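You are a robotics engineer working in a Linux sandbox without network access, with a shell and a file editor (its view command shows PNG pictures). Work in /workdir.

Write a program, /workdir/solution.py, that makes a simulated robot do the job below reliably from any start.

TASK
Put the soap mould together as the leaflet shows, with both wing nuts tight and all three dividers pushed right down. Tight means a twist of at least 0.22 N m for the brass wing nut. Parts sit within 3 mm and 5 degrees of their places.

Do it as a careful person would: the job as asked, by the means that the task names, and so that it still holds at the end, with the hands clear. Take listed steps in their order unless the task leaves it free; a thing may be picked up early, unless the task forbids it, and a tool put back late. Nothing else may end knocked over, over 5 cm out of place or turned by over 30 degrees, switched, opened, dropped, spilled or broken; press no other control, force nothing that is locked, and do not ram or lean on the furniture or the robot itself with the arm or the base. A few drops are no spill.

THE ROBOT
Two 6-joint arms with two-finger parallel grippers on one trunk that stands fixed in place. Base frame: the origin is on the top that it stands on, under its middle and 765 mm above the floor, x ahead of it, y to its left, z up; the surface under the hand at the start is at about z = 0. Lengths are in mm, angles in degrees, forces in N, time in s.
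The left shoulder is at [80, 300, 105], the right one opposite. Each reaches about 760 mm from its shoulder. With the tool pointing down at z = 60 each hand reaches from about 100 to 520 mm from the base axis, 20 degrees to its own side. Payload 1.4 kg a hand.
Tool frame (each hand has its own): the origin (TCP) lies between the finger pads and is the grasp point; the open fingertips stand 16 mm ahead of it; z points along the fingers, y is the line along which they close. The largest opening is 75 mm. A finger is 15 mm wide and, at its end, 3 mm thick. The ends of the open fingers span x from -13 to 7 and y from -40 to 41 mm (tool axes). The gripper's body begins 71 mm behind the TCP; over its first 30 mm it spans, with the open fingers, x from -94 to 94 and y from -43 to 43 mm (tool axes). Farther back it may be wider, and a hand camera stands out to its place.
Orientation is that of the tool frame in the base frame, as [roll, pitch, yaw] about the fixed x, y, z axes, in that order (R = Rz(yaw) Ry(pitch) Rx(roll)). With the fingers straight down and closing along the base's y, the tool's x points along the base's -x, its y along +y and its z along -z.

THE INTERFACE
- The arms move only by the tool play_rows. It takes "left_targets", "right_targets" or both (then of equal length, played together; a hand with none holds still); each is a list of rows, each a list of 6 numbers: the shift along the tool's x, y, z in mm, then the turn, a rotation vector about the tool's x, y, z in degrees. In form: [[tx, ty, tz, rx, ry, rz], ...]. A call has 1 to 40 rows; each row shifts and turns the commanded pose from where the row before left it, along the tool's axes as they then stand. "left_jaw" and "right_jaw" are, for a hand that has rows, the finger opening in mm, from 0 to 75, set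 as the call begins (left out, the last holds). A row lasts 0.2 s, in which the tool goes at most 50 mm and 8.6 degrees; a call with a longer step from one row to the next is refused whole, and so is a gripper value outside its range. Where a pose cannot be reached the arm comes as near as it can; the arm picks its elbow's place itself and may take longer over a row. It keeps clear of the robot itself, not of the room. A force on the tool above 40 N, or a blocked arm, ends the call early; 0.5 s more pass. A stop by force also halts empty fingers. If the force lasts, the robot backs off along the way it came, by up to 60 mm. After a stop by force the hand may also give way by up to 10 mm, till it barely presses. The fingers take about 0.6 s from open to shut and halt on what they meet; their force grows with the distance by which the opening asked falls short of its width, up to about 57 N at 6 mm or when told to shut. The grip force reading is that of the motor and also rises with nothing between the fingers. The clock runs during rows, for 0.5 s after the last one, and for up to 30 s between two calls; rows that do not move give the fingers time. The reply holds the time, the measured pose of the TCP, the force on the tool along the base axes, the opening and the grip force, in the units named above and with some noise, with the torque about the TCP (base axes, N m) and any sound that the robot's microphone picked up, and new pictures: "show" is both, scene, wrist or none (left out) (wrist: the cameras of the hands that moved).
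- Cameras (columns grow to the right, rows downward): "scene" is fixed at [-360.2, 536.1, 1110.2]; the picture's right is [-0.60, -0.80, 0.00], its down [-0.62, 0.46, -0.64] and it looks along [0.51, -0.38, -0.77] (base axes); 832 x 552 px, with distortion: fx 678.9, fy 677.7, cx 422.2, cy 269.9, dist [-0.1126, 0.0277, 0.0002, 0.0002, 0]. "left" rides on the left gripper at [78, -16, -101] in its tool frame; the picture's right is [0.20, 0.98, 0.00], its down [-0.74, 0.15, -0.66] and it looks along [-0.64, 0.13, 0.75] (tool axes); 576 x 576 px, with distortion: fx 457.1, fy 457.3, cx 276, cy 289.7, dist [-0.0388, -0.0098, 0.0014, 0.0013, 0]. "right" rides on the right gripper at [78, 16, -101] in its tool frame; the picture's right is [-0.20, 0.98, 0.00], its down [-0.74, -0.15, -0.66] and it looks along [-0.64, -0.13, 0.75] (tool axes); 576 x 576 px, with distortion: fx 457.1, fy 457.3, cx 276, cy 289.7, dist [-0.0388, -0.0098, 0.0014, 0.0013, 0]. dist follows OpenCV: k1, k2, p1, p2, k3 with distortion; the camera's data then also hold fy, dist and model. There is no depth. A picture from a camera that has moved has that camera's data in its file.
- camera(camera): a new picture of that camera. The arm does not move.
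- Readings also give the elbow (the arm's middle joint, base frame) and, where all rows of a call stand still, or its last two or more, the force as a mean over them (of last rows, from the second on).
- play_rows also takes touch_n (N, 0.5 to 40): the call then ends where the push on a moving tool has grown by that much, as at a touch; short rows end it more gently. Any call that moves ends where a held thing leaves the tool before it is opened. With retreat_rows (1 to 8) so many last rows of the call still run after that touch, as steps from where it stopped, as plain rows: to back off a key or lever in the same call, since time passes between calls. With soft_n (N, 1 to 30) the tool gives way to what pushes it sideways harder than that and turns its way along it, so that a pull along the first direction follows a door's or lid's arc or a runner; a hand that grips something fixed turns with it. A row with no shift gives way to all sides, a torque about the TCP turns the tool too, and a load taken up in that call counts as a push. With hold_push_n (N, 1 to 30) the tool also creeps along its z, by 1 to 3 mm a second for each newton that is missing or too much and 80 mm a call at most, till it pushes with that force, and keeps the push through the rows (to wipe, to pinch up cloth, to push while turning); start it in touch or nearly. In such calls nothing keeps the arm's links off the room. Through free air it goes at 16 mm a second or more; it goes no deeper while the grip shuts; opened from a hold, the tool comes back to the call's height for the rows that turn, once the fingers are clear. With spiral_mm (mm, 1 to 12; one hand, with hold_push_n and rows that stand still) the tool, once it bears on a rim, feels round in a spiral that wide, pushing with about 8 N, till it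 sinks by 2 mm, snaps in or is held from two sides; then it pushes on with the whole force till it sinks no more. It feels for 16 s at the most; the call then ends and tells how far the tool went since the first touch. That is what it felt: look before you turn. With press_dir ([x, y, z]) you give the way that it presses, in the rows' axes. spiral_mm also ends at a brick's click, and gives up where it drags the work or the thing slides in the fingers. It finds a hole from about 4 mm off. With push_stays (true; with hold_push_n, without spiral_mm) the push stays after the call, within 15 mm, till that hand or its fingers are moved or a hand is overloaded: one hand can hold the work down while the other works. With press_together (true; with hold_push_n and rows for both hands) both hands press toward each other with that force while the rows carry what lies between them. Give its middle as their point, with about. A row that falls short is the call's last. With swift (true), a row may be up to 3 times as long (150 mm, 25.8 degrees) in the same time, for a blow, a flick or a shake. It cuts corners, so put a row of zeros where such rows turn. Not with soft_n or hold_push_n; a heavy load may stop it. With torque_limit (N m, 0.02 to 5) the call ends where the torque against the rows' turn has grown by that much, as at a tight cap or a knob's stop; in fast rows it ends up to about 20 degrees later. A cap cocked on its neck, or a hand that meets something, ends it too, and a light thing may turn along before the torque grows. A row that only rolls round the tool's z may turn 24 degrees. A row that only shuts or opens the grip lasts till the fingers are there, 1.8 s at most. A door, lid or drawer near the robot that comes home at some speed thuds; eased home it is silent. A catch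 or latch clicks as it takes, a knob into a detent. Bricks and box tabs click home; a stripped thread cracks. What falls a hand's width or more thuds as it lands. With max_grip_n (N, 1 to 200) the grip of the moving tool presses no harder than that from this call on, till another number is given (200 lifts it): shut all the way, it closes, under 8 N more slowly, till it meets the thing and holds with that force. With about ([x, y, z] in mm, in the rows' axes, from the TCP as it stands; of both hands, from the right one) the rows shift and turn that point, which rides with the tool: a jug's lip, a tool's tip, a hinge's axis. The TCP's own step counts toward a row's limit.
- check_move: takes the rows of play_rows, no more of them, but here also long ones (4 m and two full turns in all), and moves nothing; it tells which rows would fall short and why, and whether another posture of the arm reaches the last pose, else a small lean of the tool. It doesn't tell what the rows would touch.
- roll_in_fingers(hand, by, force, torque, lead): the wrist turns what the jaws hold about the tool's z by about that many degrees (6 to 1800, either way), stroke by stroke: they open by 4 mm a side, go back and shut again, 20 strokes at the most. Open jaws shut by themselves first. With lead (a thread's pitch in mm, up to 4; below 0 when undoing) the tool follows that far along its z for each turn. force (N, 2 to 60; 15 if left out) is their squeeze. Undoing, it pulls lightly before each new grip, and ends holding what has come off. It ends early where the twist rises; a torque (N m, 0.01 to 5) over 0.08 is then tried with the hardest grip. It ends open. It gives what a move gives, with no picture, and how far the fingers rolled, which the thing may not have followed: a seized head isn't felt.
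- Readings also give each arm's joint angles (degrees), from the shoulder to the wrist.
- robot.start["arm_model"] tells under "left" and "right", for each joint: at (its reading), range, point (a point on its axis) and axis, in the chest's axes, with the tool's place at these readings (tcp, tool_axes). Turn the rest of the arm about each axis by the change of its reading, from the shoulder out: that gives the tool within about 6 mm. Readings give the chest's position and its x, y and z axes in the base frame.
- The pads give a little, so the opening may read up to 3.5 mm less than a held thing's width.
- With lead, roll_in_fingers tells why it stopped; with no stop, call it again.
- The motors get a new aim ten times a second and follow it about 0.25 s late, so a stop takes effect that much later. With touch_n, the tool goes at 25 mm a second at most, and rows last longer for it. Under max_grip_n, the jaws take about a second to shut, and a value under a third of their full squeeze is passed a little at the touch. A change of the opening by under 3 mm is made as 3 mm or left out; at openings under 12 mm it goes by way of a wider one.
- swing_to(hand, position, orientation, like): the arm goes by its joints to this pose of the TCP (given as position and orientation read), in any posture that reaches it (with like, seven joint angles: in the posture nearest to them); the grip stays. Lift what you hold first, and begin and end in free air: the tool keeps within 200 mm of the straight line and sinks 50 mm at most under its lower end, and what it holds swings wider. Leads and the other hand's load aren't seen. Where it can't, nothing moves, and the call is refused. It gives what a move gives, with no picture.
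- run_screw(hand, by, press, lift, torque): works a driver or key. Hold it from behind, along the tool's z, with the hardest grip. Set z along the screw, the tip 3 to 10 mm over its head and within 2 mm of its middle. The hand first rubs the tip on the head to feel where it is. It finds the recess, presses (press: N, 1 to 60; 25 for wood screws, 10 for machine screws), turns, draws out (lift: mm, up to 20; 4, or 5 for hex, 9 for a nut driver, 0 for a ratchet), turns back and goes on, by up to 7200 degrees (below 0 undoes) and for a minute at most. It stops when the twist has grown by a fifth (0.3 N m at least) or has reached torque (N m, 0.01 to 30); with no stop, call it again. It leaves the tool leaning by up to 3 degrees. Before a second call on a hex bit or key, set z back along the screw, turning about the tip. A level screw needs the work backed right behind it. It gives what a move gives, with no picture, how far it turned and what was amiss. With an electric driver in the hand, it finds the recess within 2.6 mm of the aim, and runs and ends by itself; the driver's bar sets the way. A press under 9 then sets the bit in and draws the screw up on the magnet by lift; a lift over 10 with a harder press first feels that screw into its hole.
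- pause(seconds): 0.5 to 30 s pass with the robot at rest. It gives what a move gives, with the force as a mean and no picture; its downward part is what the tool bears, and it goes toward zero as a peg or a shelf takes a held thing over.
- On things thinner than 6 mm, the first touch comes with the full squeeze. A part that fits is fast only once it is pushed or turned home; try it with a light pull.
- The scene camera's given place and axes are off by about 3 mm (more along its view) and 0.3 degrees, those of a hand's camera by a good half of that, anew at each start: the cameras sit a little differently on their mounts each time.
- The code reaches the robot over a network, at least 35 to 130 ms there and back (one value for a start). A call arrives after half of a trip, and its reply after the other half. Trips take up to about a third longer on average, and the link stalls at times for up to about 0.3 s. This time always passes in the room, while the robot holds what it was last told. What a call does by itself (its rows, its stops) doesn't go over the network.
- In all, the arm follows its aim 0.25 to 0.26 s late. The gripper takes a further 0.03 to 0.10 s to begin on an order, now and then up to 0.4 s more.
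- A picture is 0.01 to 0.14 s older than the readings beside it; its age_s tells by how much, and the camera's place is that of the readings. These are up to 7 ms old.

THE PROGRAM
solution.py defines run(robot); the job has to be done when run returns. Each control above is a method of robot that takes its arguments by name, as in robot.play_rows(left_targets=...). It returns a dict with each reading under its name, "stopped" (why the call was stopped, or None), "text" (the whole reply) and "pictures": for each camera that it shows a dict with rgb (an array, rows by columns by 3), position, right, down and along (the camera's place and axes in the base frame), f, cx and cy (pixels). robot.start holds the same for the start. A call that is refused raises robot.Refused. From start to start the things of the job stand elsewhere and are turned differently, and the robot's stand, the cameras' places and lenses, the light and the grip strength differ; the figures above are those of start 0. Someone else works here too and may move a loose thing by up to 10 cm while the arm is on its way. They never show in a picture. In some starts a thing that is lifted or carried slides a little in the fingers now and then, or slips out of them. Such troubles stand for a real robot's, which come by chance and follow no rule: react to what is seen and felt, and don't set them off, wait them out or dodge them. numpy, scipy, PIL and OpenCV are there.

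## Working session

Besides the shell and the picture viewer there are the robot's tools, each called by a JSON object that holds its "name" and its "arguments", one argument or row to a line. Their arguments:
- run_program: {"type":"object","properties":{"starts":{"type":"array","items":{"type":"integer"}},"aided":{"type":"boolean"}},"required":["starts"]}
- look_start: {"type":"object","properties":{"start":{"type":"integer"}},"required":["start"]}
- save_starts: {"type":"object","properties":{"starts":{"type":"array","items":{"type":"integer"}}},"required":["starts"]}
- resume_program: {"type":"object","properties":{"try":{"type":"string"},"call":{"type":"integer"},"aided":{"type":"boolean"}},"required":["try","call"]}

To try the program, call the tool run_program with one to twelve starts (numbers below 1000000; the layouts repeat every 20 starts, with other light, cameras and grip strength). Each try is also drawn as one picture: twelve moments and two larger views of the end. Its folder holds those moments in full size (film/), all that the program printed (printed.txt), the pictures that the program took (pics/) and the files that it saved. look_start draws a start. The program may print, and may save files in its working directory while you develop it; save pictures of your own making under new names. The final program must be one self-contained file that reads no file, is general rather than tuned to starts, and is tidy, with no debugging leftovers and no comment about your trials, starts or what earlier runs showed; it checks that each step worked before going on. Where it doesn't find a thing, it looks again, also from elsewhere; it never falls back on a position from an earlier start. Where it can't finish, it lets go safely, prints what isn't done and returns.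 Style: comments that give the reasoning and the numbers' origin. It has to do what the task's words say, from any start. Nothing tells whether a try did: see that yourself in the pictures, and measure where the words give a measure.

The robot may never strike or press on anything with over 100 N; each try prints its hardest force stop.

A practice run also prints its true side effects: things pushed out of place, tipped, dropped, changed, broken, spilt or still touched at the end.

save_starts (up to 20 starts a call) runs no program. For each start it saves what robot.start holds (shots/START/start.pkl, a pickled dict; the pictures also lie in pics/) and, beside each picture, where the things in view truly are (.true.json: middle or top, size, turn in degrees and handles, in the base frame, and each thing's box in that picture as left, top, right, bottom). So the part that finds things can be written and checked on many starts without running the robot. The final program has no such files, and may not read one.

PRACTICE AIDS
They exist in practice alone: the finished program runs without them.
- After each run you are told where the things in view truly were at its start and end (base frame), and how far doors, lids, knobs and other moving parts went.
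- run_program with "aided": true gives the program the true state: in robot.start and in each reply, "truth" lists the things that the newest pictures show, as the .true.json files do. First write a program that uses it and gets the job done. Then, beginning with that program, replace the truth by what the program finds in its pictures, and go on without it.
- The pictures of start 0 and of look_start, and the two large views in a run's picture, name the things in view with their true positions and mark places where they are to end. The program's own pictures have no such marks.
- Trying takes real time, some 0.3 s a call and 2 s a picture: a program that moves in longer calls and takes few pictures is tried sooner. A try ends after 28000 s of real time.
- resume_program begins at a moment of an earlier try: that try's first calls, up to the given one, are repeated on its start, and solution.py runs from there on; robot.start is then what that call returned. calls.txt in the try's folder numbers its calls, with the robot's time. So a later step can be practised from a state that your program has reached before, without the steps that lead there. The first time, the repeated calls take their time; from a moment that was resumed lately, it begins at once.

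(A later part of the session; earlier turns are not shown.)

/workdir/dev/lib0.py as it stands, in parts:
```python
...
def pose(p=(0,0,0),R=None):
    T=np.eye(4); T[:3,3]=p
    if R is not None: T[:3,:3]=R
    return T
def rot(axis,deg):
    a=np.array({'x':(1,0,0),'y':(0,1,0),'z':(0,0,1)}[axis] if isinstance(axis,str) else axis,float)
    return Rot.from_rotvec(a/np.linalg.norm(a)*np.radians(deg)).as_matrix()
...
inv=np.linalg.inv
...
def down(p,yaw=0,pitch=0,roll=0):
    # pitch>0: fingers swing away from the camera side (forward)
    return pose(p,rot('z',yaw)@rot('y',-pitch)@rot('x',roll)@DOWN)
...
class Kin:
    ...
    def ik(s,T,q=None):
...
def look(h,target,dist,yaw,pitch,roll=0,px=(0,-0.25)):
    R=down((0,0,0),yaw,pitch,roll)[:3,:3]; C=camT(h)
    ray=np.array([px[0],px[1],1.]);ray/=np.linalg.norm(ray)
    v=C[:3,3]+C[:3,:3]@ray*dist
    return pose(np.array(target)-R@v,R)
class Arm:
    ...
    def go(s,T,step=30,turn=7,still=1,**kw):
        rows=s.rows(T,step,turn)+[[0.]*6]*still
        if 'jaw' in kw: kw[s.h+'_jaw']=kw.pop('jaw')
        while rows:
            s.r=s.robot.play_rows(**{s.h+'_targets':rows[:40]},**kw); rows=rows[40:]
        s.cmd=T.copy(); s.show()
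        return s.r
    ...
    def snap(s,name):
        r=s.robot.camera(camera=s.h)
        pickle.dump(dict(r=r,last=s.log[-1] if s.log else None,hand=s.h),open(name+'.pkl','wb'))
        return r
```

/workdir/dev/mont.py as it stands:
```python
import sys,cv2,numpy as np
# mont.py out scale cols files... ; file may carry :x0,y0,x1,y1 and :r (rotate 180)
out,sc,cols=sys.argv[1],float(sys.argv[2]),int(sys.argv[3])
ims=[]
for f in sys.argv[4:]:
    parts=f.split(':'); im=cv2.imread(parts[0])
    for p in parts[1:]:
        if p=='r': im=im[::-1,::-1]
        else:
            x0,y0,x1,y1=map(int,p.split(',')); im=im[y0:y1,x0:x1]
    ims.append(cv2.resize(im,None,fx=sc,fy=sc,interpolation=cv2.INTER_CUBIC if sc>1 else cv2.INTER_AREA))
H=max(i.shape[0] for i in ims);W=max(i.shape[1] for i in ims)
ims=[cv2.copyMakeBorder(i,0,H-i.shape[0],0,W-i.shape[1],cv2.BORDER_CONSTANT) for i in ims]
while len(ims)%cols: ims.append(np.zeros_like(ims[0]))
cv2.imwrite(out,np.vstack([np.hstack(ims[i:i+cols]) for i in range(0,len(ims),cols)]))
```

View /workdir/v/a.png

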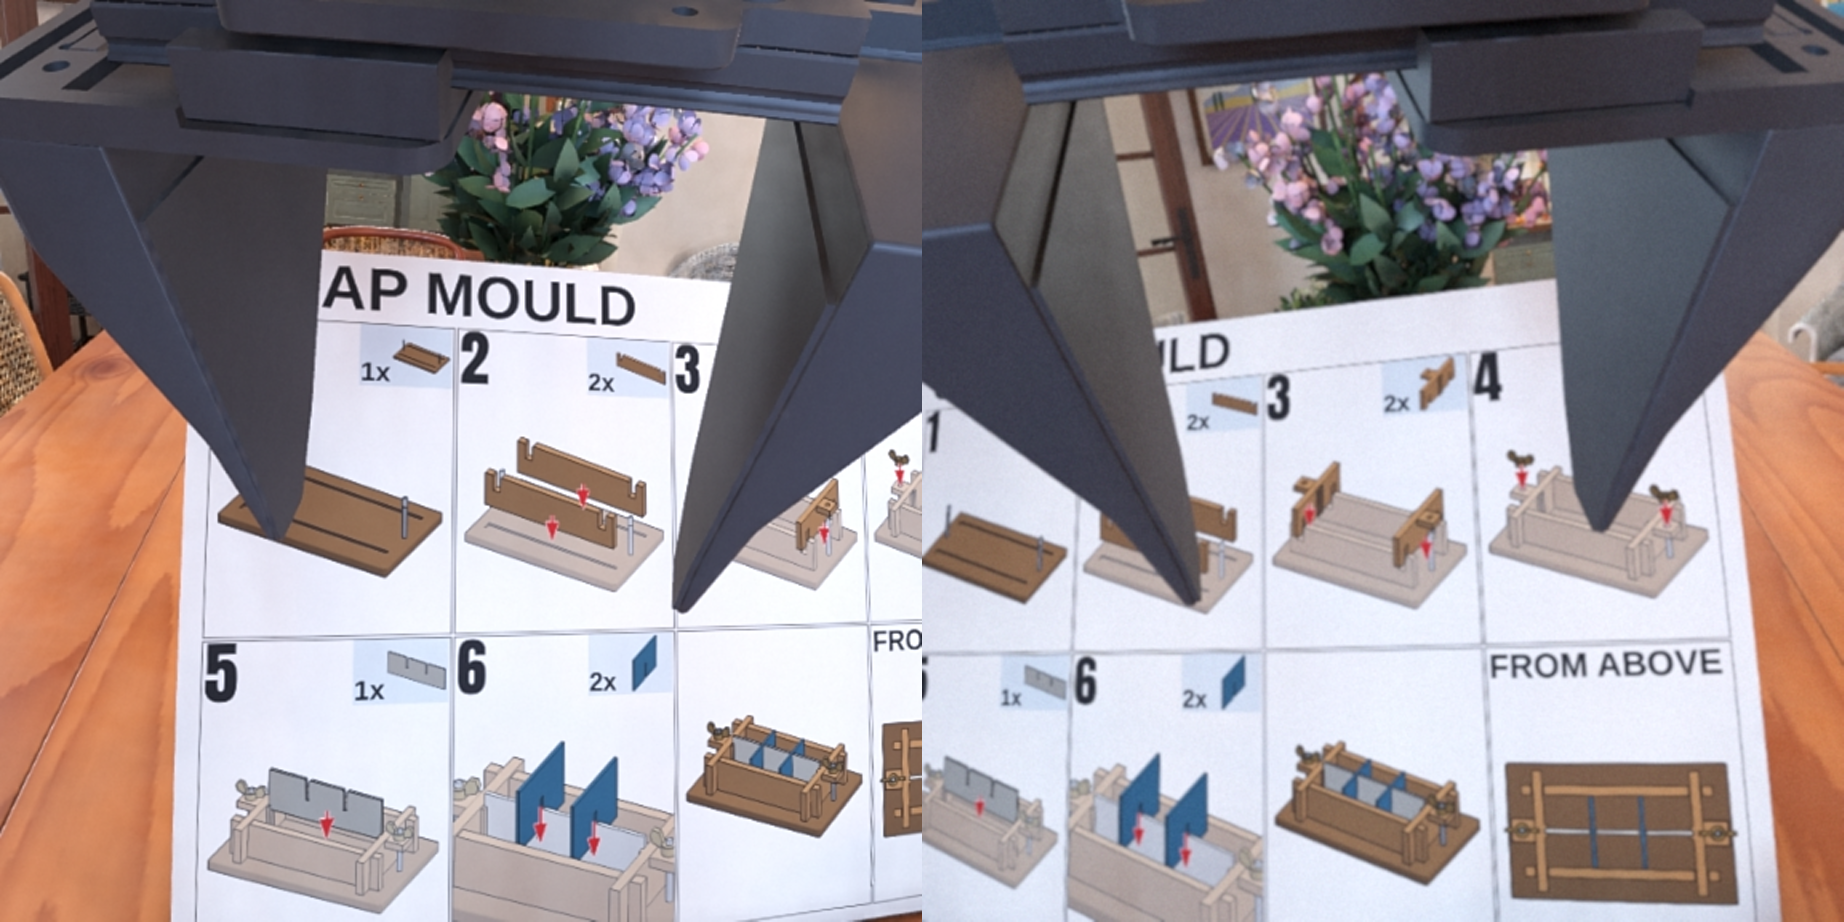

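View /workdir/v/b.png

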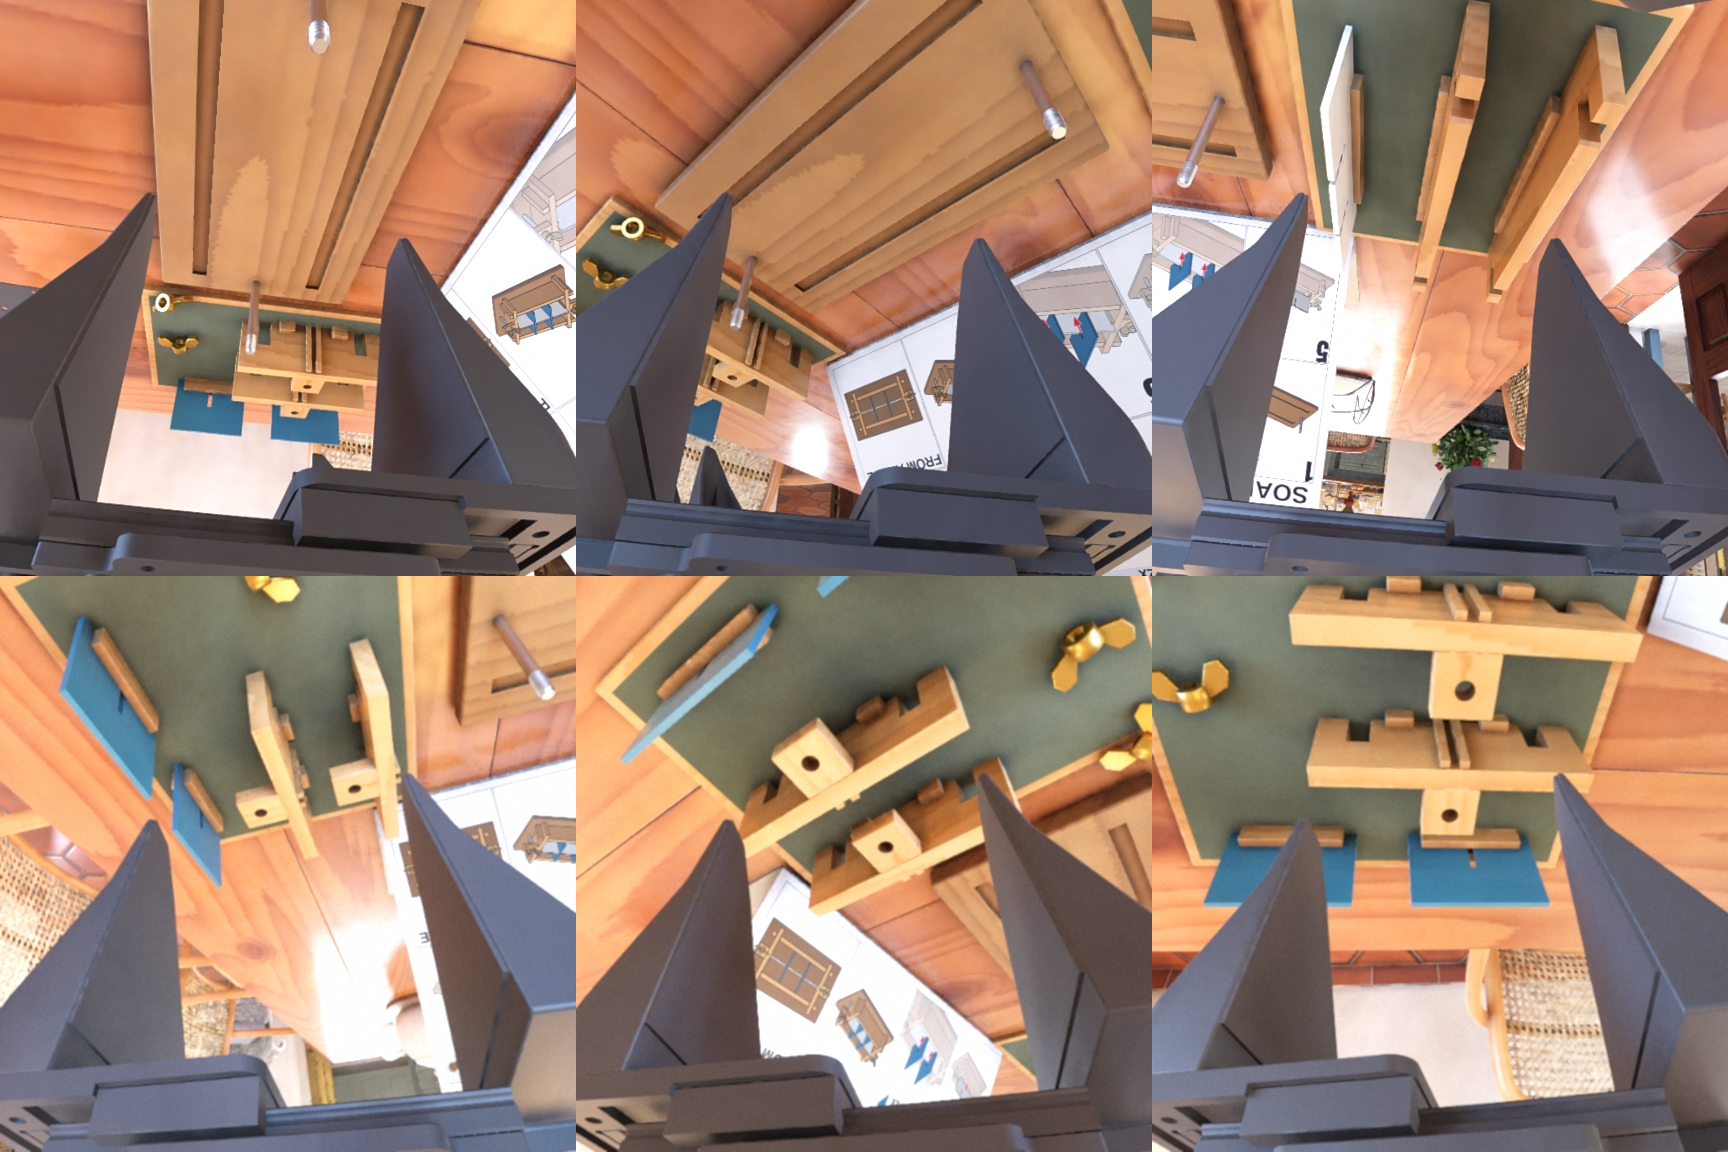

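View /workdir/v/c.png

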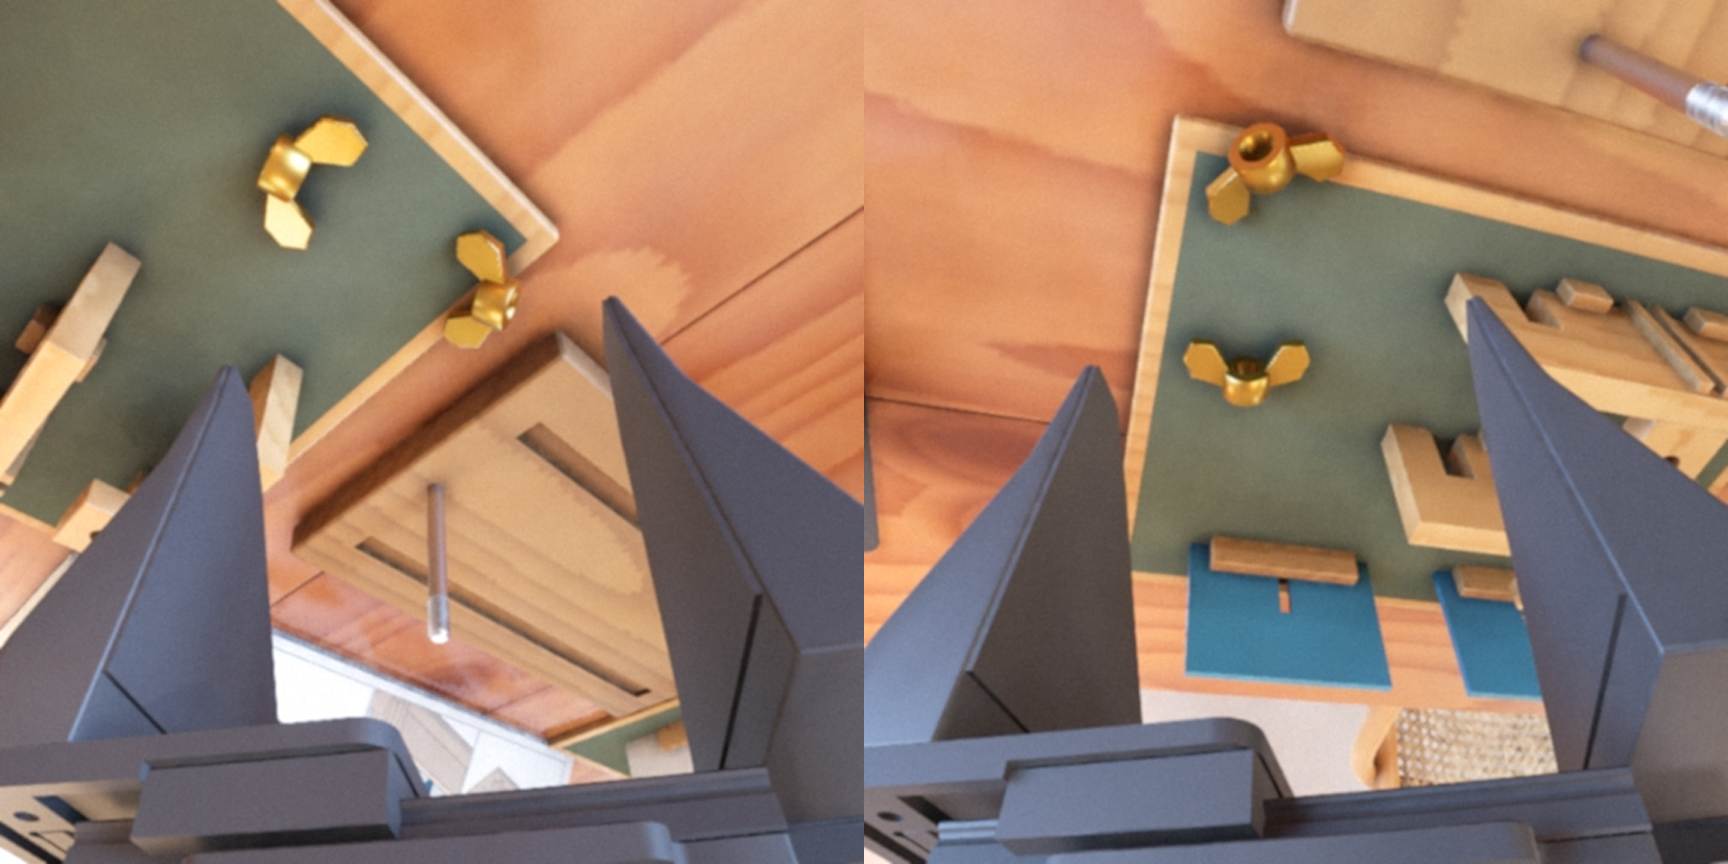

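```bash
cd /workdir; cat > dev/vis0.py <<'EOF'
import numpy as np, cv2, pickle, json
from lib0 import *
class View:
    def __init__(s,pic):
        s.rgb=pic['rgb']; s.h,s.w=s.rgb.shape[:2]
        R=Rot.from_matrix(np.array([pic['right'],pic['down'],pic['along']]).T).as_matrix()
        s.T=pose(pic['position'],R); s.Tread=s.T.copy()
        s.f=np.array([pic['f'],pic['fy']]); s.c=np.array([pic['cx'],pic['cy']]); s.dist=np.array(pic['dist'])
        s.img=cv2.GaussianBlur(s.rgb.astype(np.float32),(0,0),0.6)
    def pix(s,X):
        z=np.maximum(X[...,2],1e-3);x=X[...,0]/z;y=X[...,1]/z
        r2=np.minimum(x*x+y*y,1.5);k1,k2,p1,p2,k3=s.dist;g=1+r2*(k1+r2*(k2+r2*k3))
        return np.stack([x*g+2*p1*x*y+p2*(r2+2*x*x),y*g+p1*(r2+2*y*y)+2*p2*x*y],-1)*s.f+s.c
    def proj(s,X,T=None): return s.pix(xf(inv(s.T if T is None else T),X))
    def ray(s,uv):
        K=np.array([[s.f[0],0,s.c[0]],[0,s.f[1],s.c[1]],[0,0,1]])
        n=cv2.undistortPoints(np.array(uv,float).reshape(-1,1,2),K,s.dist).reshape(-1,2)
        return np.c_[n,np.ones(len(n))]@s.T[:3,:3].T
    def onz(s,uv,z):
        d=s.ray(uv); return s.T[:3,3]+d*((z-s.T[2,3])/d[:,2])[:,None]
def xf(T,X): return np.asarray(X,float)@T[:3,:3].T+T[:3,3]
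def load(f):
    d=pickle.load(open(f,'rb')); v=View(list(d['r']['pictures'].values())[0]); v.d=d; return v
def boxedges(lo,hi):
    out=[]
    for a in range(3):
        b,c=(a+1)%3,(a+2)%3
        for u in (lo,hi):
            for w in (lo,hi):
                p=np.zeros(3);p[b]=u[b];p[c]=w[c];q=p.copy();p[a]=lo[a];q[a]=hi[a];out.append((p,q))
    return out
EOF
cat > dev/t1.py <<'EOF'
from vis0 import *
D='/workdir/runs/002_start0/'
ims=[]
for n in ['base1','base2','base3','lb1','rb1','rb3']:
    v=load(D+n+'.pkl'); im=v.rgb[...,::-1].copy()
    for t in json.load(open('/workdir/shots/0/pics/000_scene.true.json'))['things']:
        if 'leaflet' in t['name'] or 'nut' in t['name']: continue
        T=pose(t['centre'],rot('z',t['yaw'])); s=np.array(t['size'])/2; hi=s.copy()
        if 'base' in t['name']: hi[2]=-30
        if 'board' in t['name']: hi[2]=-4
        for p,q in boxedges(-s,hi):
            X=xf(T,np.linspace(p,q,30)); Xc=xf(inv(v.T),X); ok=Xc[:,2]>30
            uv=v.pix(Xc[ok])
            if len(uv)>1: cv2.polylines(im,[np.round(uv).astype(np.int32)],False,(255,0,255),1)
    ims.append(im)
cv2.imwrite('/workdir/v/a.png',np.vstack([np.hstack(ims[:3]),np.hstack(ims[3:])]))
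EOF
cd dev; python3 t1.py
```

```text
(no output)
```

View /workdir/v/a.png

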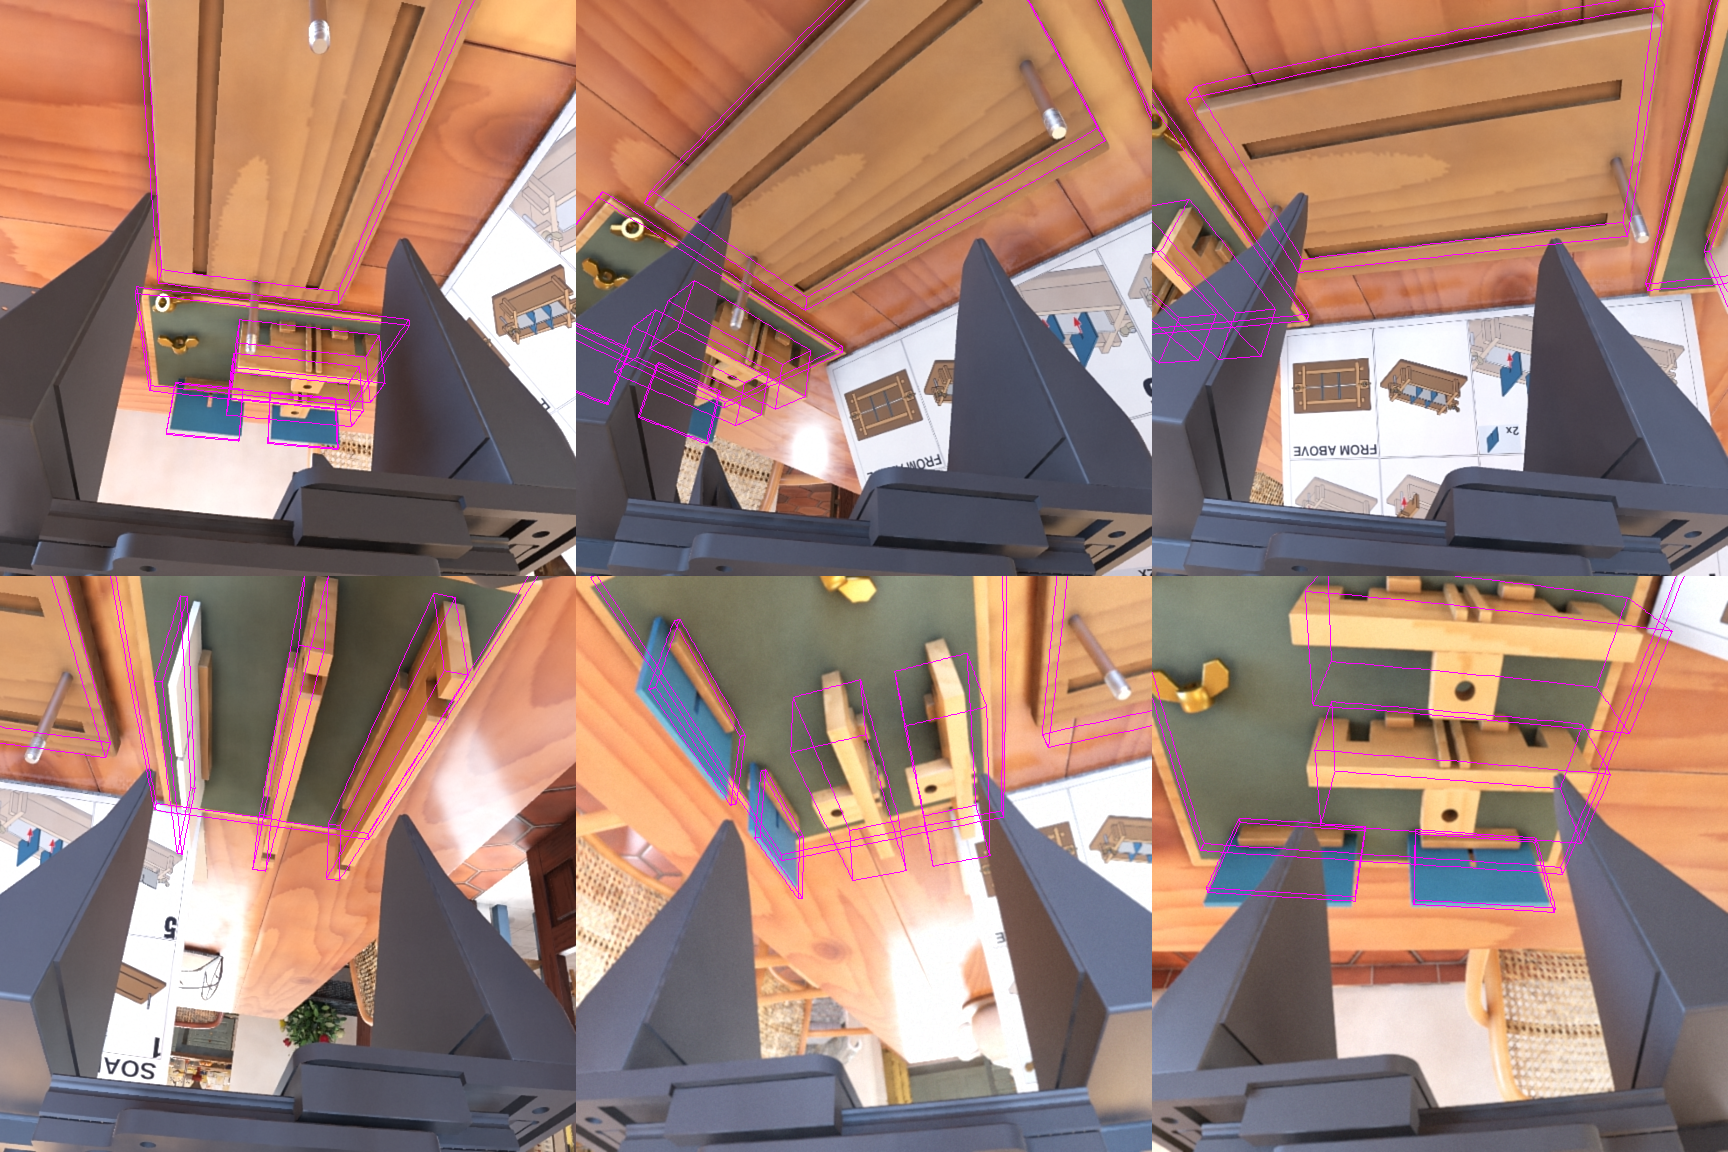

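```bash
cd /workdir; cat > dev/e2.py <<'EOF'
def run(robot):
    L=Arm(robot,'left');R=Arm(robot,'right')
    tr={}
    for t in robot.start['truth']: tr.setdefault(t['name'],[]).append(t)
    b=np.array(tr['soap mould base'][0]['centre'])*[1,1,0]
    lb=np.array(tr['left soap mould parts board'][0]['centre'])*[1,1,0]
    rb=np.array(tr['right soap mould parts board'][0]['centre'])*[1,1,0]
    nuts=[np.array(t['centre']) for t in tr['brass wing nut']]
    cnt=[0]
    def view(A,name,*a,jaw=75,zmin=112,**k):
        a=list(a)
        for i in range(14):
            T=look(A.h,*a,**k); q,m=A.kin.ik(T)
            if T[2,3]<zmin: a[1]+=15; continue
            if m>2: break
            a[3]+=3
        print(name,a,T[:3,3].round(),q.round(),round(m))
        if m>0 and T[2,3]>=zmin and T[0,3]<440:
            A.go(T,jaw=jaw); cnt[0]+=1; r=A.snap('%02d_%s'%(cnt[0],name)); return r
    L.go(down((330,300,160),0,10))
    view(L,'lb',lb+[0,0,30],270,0,0)
    view(L,'lb',lb+[-60,0,30],220,-40,0)
    view(L,'lb',lb+[-60,0,30],220,40,0)
    view(L,'lb',lb+[0,-30,30],260,90,10)
    view(L,'lb',lb+[-50,-70,40],200,80,10)
    view(L,'base',b+[0,80,16],230,-90,0)
    view(L,'base',b+[0,80,16],230,-30,0)
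    view(L,'base',b+[0,40,16],260,-130,0)
    view(L,'base',b+[0,0,16],280,-90,0,jaw=40)
    view(L,'base',b+[0,0,16],280,-70,0,jaw=20)
    view(L,'base',b+[0,0,16],280,-50,0,jaw=10)
    view(L,'base',b+[0,0,16],280,-30,0,jaw=0)
    view(L,'end',rb+[40,70,35],260,-90,35,zmin=110)
    view(L,'end',rb+[40,70,35],260,-65,35,zmin=110)
    L.go(down((300,200,170),-40,15))
    L.go(down((300,380,170),0,15))
    R.go(down((330,-300,160),0,10))
    view(R,'rb',rb+[30,20,30],230,0,0)
    view(R,'rb',rb+[30,20,40],190,45,0)
    view(R,'rb',rb+[30,20,40],190,90,0)
    view(R,'rb',rb+[30,0,40],190,-45,0)
    view(R,'rb',rb+[0,-70,40],210,-85,0)
    view(R,'rb',rb+[-50,-70,40],190,-60,0)
    for n in nuts:
        view(R,'nut',n,200,0,0,zmin=100)
        view(R,'nut',n,200,90,0,zmin=100)
    view(R,'base',b+[0,-80,16],230,90,0)
    view(R,'base',b+[0,-80,16],230,30,0)
    view(R,'base',b+[0,-40,16],260,130,0)
    view(R,'base',b+[0,0,16],280,90,0,jaw=40)
    view(R,'base',b+[0,0,16],280,70,0,jaw=20)
    view(R,'base',b+[0,0,16],280,50,0,jaw=10)
    view(R,'base',b+[0,0,16],280,30,0,jaw=0)
    view(R,'long',lb+[0,-70,40],270,90,35,zmin=110)
    view(R,'long',lb+[0,-70,40],270,70,35,zmin=110)
    pickle.dump((L.log,R.log),open('logs.pkl','wb'))
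    pickle.dump(robot.start,open('start.pkl','wb'))
EOF
cat dev/lib0.py dev/e2.py > solution.py
```

```text
(no output)
```

{"name": "run_program", "arguments": {
  "starts": [2,11],
  "aided": true
}}

```text
start 2: the program ran to its end; ended at 90 s after 70 calls; force stops 0; side effects: none; picture: runs/003_start2/film.png
truly, at the start (base frame, mm): soap mould base middle [308.0, 56.0, 46.0], turned -90.0 degrees; soap mould side middle [336.0, 406.0, 38.0], turned 0.0 degrees; soap mould end middle [373.0, -152.0, 36.0], turned -87.0 degrees; short soap divider middle [282.0, -297.0, 42.0], turned 3.0 degrees; soap mould side middle [336.0, 336.0, 38.0], turned 0.0 degrees; soap mould end middle [378.0, -222.0, 36.0], turned -87.0 degrees; short soap divider middle [407.0, -290.0, 42.0], turned 3.0 degrees; long soap divider middle [337.0, 266.0, 42.0], turned 0.0 degrees; brass wing nut middle [238.0, -157.0, 20.0], turned -87.0 degrees; brass wing nut middle [212.0, -254.0, 17.0], turned -36.0 degrees; left soap mould parts board middle [336.0, 336.0, 12.0], turned -90.0 degrees; right soap mould parts board middle [337.0, -216.0, 12.0], turned -87.0 degrees; soap mould leaflet middle [578.0, 57.0, 133.0], turned -89.0 degrees
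truly, at the end (base frame, mm): soap mould base middle [308.0, 56.0, 46.0], turned -90.0 degrees; soap mould side middle [336.0, 406.0, 38.0], turned 0.0 degrees; soap mould end middle [373.0, -152.0, 36.0], turned -87.0 degrees; short soap divider middle [282.0, -297.0, 42.0], turned 3.0 degrees; soap mould side middle [336.0, 336.0, 38.0], turned 0.0 degrees; soap mould end middle [378.0, -222.0, 36.0], turned -87.0 degrees; short soap divider middle [407.0, -290.0, 42.0], turned 3.0 degrees; long soap divider middle [337.0, 266.0, 42.0], turned 0.0 degrees; brass wing nut middle [238.0, -157.0, 20.0], turned -87.0 degrees; brass wing nut middle [212.0, -254.0, 17.0], turned -36.0 degrees; left soap mould parts board middle [336.0, 336.0, 12.0], turned -90.0 degrees; soap mould leaflet middle [578.0, 57.0, 133.0], turned -89.0 degrees; right soap mould parts board middle [337.0, -216.0, 12.0], turned -87.0 degrees
1.3  0.9 -0.1] [ 0.1 -0.6  0.3] F [2.6, 1.5, 2.3] q [15.8, -19.5, 124.6, 74.3, 90.1, 15.5] open 75.1 
nut [array([ 212., -254.,   17.]), 215, 90, 0] [ 208. -272.  107.] [ 26. -24. 127.  77.  90. -64.] 11
right t 69.8 cmd [ 208.5 -271.9  107.5] err [ 0.8 -0.2 -0.3] [-0.  -0.3 -0.4] F [0.4, -0.2, -0.7] q [25.8, -24.0, 127.4, 76.3, 90.1, -63.8] open 75.1 
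base [array([308., -24.,  16.]), 230, 90, 0] [303. -49. 120.] [ 51.  25.  75.  80.  90. -39.] 8
right t 72.5 cmd [303.1 -48.6 119.8] err [-0.5  2.2  1.4] [0.3 0.  0.1] F [-2.8, -3.9, -1.8] q [50.8, 25.0, 74.8, 80.0, 89.8, -39.4] open 75.1 
base [array([308., -24.,  16.]), 230, 30, 0] [284. -32. 120.] [48. 27. 72. 81. 90. 18.] 7
right t 75.2 cmd [284.3 -32.  119.8] err [-0.1  0.2 -0.5] [-0.1  0.2  0.1] F [3.1, 3.9, 0.0] q [47.9, 27.2, 72.1, 80.9, 89.9, 17.8] open 75.1 
base [array([308.,  16.,  16.]), 260, 130, 6] [335. -28. 142.] [ 49.  27.  66.  86.  84. -81.] 2
right t 79.1 cmd [335.2 -28.2 141.8] err [ 1.5  0.2 -0.5] [-0.3 -0.1 -0.4] F [-1.6, -0.9, -1.7] q [48.5, 27.6, 65.6, 86.0, 84.3, -81.1] open 75.1 
base [array([308.,  56.,  16.]), 280, 90, 9] [299. -13. 155.] [ 52.  25.  66.  82.  84. -38.] 6
right t 81.2 cmd [298.6 -13.5 155.2] err [-0.1  0.6 -0.6] [-0.3  0.4  0.2] F [-0.7, -1.3, -2.1] q [51.9, 25.5, 65.4, 82.4, 84.3, -37.9] open 40.1 
base [array([308.,  56.,  16.]), 280, 70, 6] [278.   1. 159.] [ 55.  28.  60.  85.  88. -15.] 3
right t 82.7 cmd [277.9   0.9 158.6] err [1.5 0.8 1.1] [ 0.2 -0.1  0.2] F [-3.2, -5.5, -2.9] q [55.0, 28.7, 59.7, 85.6, 88.4, -15.1] open 20.1 
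base [array([308.,  56.,  16.]), 280, 50, 6] [261.  14. 159.] [57. 29. 59. 86. 91.  7.] 2
right t 84.2 cmd [260.9  14.5 158.6] err [-0.8  0.4  1.2] [0.3 0.2 0.1] F [-1.1, -2.7, -0.9] q [56.9, 29.0, 59.2, 85.7, 90.4, 6.8] open 9.9 
base [array([308.,  56.,  16.]), 280, 30, 9] [243.  29. 155.] [60. 26. 64. 82. 94. 29.] 6
right t 85.7 cmd [243.1  29.4 155.2] err [-0.3  0.4 -1.3] [-0.2  0.7  0.2] F [3.3, 4.6, 2.3] q [59.5, 26.7, 63.9, 82.0, 93.9, 29.0] open 0.0 
long [array([336., 266.,  40.]), 270, 90, 35] [327. 151. 130.] [ 56.  40.  53.  57.  71. -29.] 31
right t 88.6 cmd [327.5 151.3 129.9] err [ 0.6 -1.9  1.3] [-0.6 -0.1 -0.4] F [-4.7, -5.3, -2.9] q [55.6, 40.3, 51.8, 58.3, 71.6, -29.1] open 75.1 
long [array([336., 266.,  40.]), 270, 70, 35] [289. 161. 130.] [63. 33. 65. 47. 86. -6.] 41
right t 90.1 cmd [288.8 161.1 129.9] err [ 0.4 -0.5 -1.5] [-0.2  0.3  0.4] F [-0.3, 0.0, -0.8] q [62.6, 32.9, 65.3, 47.3, 85.4, -6.3] open 75.1

start 11: the program ran to its end; ended at 95 s after 70 calls; force stops 0; side effects: none; picture: runs/003_start11/film.png
truly, at the start (base frame, mm): soap mould base middle [312.0, 69.0, 46.0], turned -98.0 degrees; soap mould side middle [392.0, 411.0, 38.0], turned -8.0 degrees; soap mould end middle [351.0, -158.0, 36.0], turned -98.0 degrees; short soap divider middle [232.0, -282.0, 42.0], turned -8.0 degrees; soap mould side middle [382.0, 342.0, 38.0], turned -8.0 degrees; soap mould end middle [341.0, -227.0, 36.0], turned -98.0 degrees; short soap divider middle [356.0, -299.0, 42.0], turned -8.0 degrees; long soap divider middle [372.0, 272.0, 42.0], turned -8.0 degrees; brass wing nut middle [240.0, -138.0, 17.0], turned 62.0 degrees; brass wing nut middle [207.0, -209.0, 20.0], turned -98.0 degrees; left soap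 mould parts board middle [381.0, 342.0, 12.0], turned -98.0 degrees; right soap mould parts board middle [302.0, -213.0, 12.0], turned -98.0 degrees; soap mould leaflet middle [580.0, 30.0, 133.0], turned -97.0 degrees; right nativity scene parts board middle [309.0, -133.0, -201.0], turned -98.0 degrees; plain gauze panel middle [419.0, -213.0, -305.0], turned -98.0 degrees
truly, at the end (base frame, mm): soap mould base middle [312.0, 69.0, 46.0], turned -98.0 degrees; soap mould side middle [392.0, 411.0, 38.0], turned -8.0 degrees; soap mould end middle [351.0, -158.0, 36.0], turned -98.0 degrees; short soap divider middle [232.0, -282.0, 42.0], turned -8.0 degrees; soap mould side middle [382.0, 342.0, 38.0], turned -8.0 degrees; soap mould end middle [341.0, -227.0, 36.0], turned -98.0 degrees; short soap divider middle [356.0, -299.0, 42.0], turned -8.0 degrees; long soap divider middle [372.0, 272.0, 42.0], turned -8.0 degrees; brass wing nut middle [240.0, -138.0, 17.0], turned 62.0 degrees; brass wing nut middle [207.0, -209.0, 20.0], turned -98.0 degrees; left soap mould parts board middle [381.0, 342.0, 12.0], turned -98.0 degrees; soap mould leaflet middle [580.0, 30.0, 133.0], turned -97.0 degrees; right soap mould parts board middle [302.0, -213.0, 12.0], turned -98.0 degrees
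5] err [ 1.1  0.4 -1.5] [ 0.2 -0.3  0.4] F [2.0, 1.1, 0.7] q [28.7, -16.5, 122.2, 74.0, 90.0, 28.2] open 75.0 
nut [array([ 207., -209.,   20.]), 215, 90, 0] [ 203. -227.  110.] [ 39. -19. 124.  75.  90. -51.] 13
right t 73.6 cmd [ 203.5 -226.9  110.5] err [ 0.9  0.9 -1.3] [ 0.3 -0.3 -0.4] F [1.7, 1.9, 0.8] q [39.1, -19.3, 124.1, 74.8, 90.0, -50.4] open 75.0 
base [array([312., -11.,  16.]), 230, 90, 0] [307. -36. 120.] [ 51.  28.  71.  81.  90. -39.] 7
right t 76.3 cmd [307.1 -35.6 119.8] err [ 0.7 -0.1 -1.2] [ 0.3 -0.1  0.1] F [-3.2, -5.4, -2.1] q [51.1, 27.7, 71.5, 80.5, 89.9, -39.0] open 75.0 
base [array([312., -11.,  16.]), 230, 30, 0] [288. -19. 120.] [49. 30. 68. 82. 90. 19.] 6
right t 79.1 cmd [288.3 -19.  119.8] err [ 0.1 -0.4 -1.2] [0.1 0.3 0.3] F [3.8, 4.3, 0.9] q [48.6, 30.3, 67.6, 82.3, 89.8, 18.3] open 75.0 
base [array([312.,  29.,  16.]), 260, 130, 12] [347. -25. 136.] [ 45.  29.  64.  86.  78. -85.] 2
right t 83.2 cmd [347.5 -25.1 135.8] err [ 0.9 -0.9 -1.4] [-0.1 -0.3 -0.3] F [0.1, 0.5, -0.8] q [44.9, 29.0, 64.6, 85.1, 78.3, -84.7] open 75.0 
base [array([312.,  69.,  16.]), 280, 90, 9] [303.  -0. 155.] [ 53.  28.  61.  83.  85. -37.] 5
right t 85.4 cmd [302.6  -0.5 155.2] err [0.2 0.1 0.3] [0.4 0.  0.2] F [-2.9, -3.2, -2.3] q [52.5, 28.1, 61.4, 83.0, 84.3, -37.3] open 39.9 
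base [array([312.,  69.,  16.]), 280, 70, 9] [279.   7. 155.] [ 55.  26.  64.  81.  88. -15.] 7
right t 87.0 cmd [279.4   6.9 155.2] err [-0.1 -0.6 -0.9] [0.2 0.5 0.3] F [4.5, 5.6, 3.3] q [54.9, 26.3, 64.4, 80.7, 87.2, -15.2] open 19.9 
base [array([312.,  69.,  16.]), 280, 50, 9] [260.  22. 155.] [58. 27. 63. 81. 91.  8.] 7
right t 88.6 cmd [260.1  21.8 155.2] err [-0.4 -0.   0.6] [0.1 0.  0.3] F [-2.1, -4.6, -2.1] q [57.8, 26.8, 63.4, 80.7, 91.1, 7.4] open 10.1 
base [array([312.,  69.,  16.]), 280, 30, 9] [247.  42. 155.] [60. 30. 59. 84. 94. 30.] 4
right t 90.3 cmd [247.1  42.4 155.2] err [-0.   0.8  0.9] [0.3 0.1 0.3] F [3.0, 3.7, 1.8] q [60.0, 29.9, 58.5, 83.5, 94.2, 29.4] open 0.0 
long [array([381., 272.,  40.]), 270, 90, 35] [372. 157. 130.] [ 52.  58.  20.  73.  69. -33.] 15
right t 93.4 cmd [372.5 157.3 129.9] err [-0.6 -1.   1. ] [ 0.2 -0.2 -0.2] F [-3.2, -3.7, -1.4] q [51.9, 54.6, 26.2, 69.9, 69.4, -32.5] open 74.5 
long [array([381., 272.,  40.]), 270, 70, 35] [334. 167. 130.] [ 58.  41.  52.  53.  83. -10.] 35
right t 95.0 cmd [333.8 167.1 129.9] err [-1.4 -0.9 -2.5] [-0.   0.3  0.6] F [3.7, 5.2, 2.0] q [58.3, 40.8, 52.6, 52.4, 82.8, -10.0] open 74.5
```

```bash
cd /workdir; ls runs/003_start2/*.pkl | xargs -n1 basename | tr '\n' ' '; cat > dev/topng.py <<'EOF'
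import sys,glob,pickle,cv2
for f in glob.glob(sys.argv[1]+'/[0-9]*.pkl'):
    d=pickle.load(open(f,'rb')); cv2.imwrite(f[:-4]+'.png',list(d['r']['pictures'].values())[0]['rgb'][...,::-1])
EOF
python3 dev/topng.py runs/003_start2; python3 dev/topng.py runs/003_start11; P=runs/003_start2; python3 dev/mont.py v/a.png 1 3 $P/02*.png $P/04*.png $P/05*.png $P/06*.png $P/10*.png $P/13*.png; python3 dev/mont.py v/b.png 1 3 $P/16*.png $P/17*.png $P/18*.png $P/19*.png $P/31*.png $P/32*.png
```

```text
01_lb.pkl 02_lb.pkl 03_lb.pkl 04_lb.pkl 05_lb.pkl 06_base.pkl 07_base.pkl 08_base.pkl 09_base.pkl 10_base.pkl 11_base.pkl 12_base.pkl 13_end.pkl 14_end.pkl 15_rb.pkl 16_rb.pkl 17_rb.pkl 18_rb.pkl 19_rb.pkl 20_rb.pkl 21_nut.pkl 22_nut.pkl 23_nut.pkl 24_nut.pkl 25_base.pkl 26_base.pkl 27_base.pkl 28_base.pkl 29_base.pkl 30_base.pkl 31_base.pkl 32_long.pkl 33_long.pkl logs.pkl start.pkl 
```

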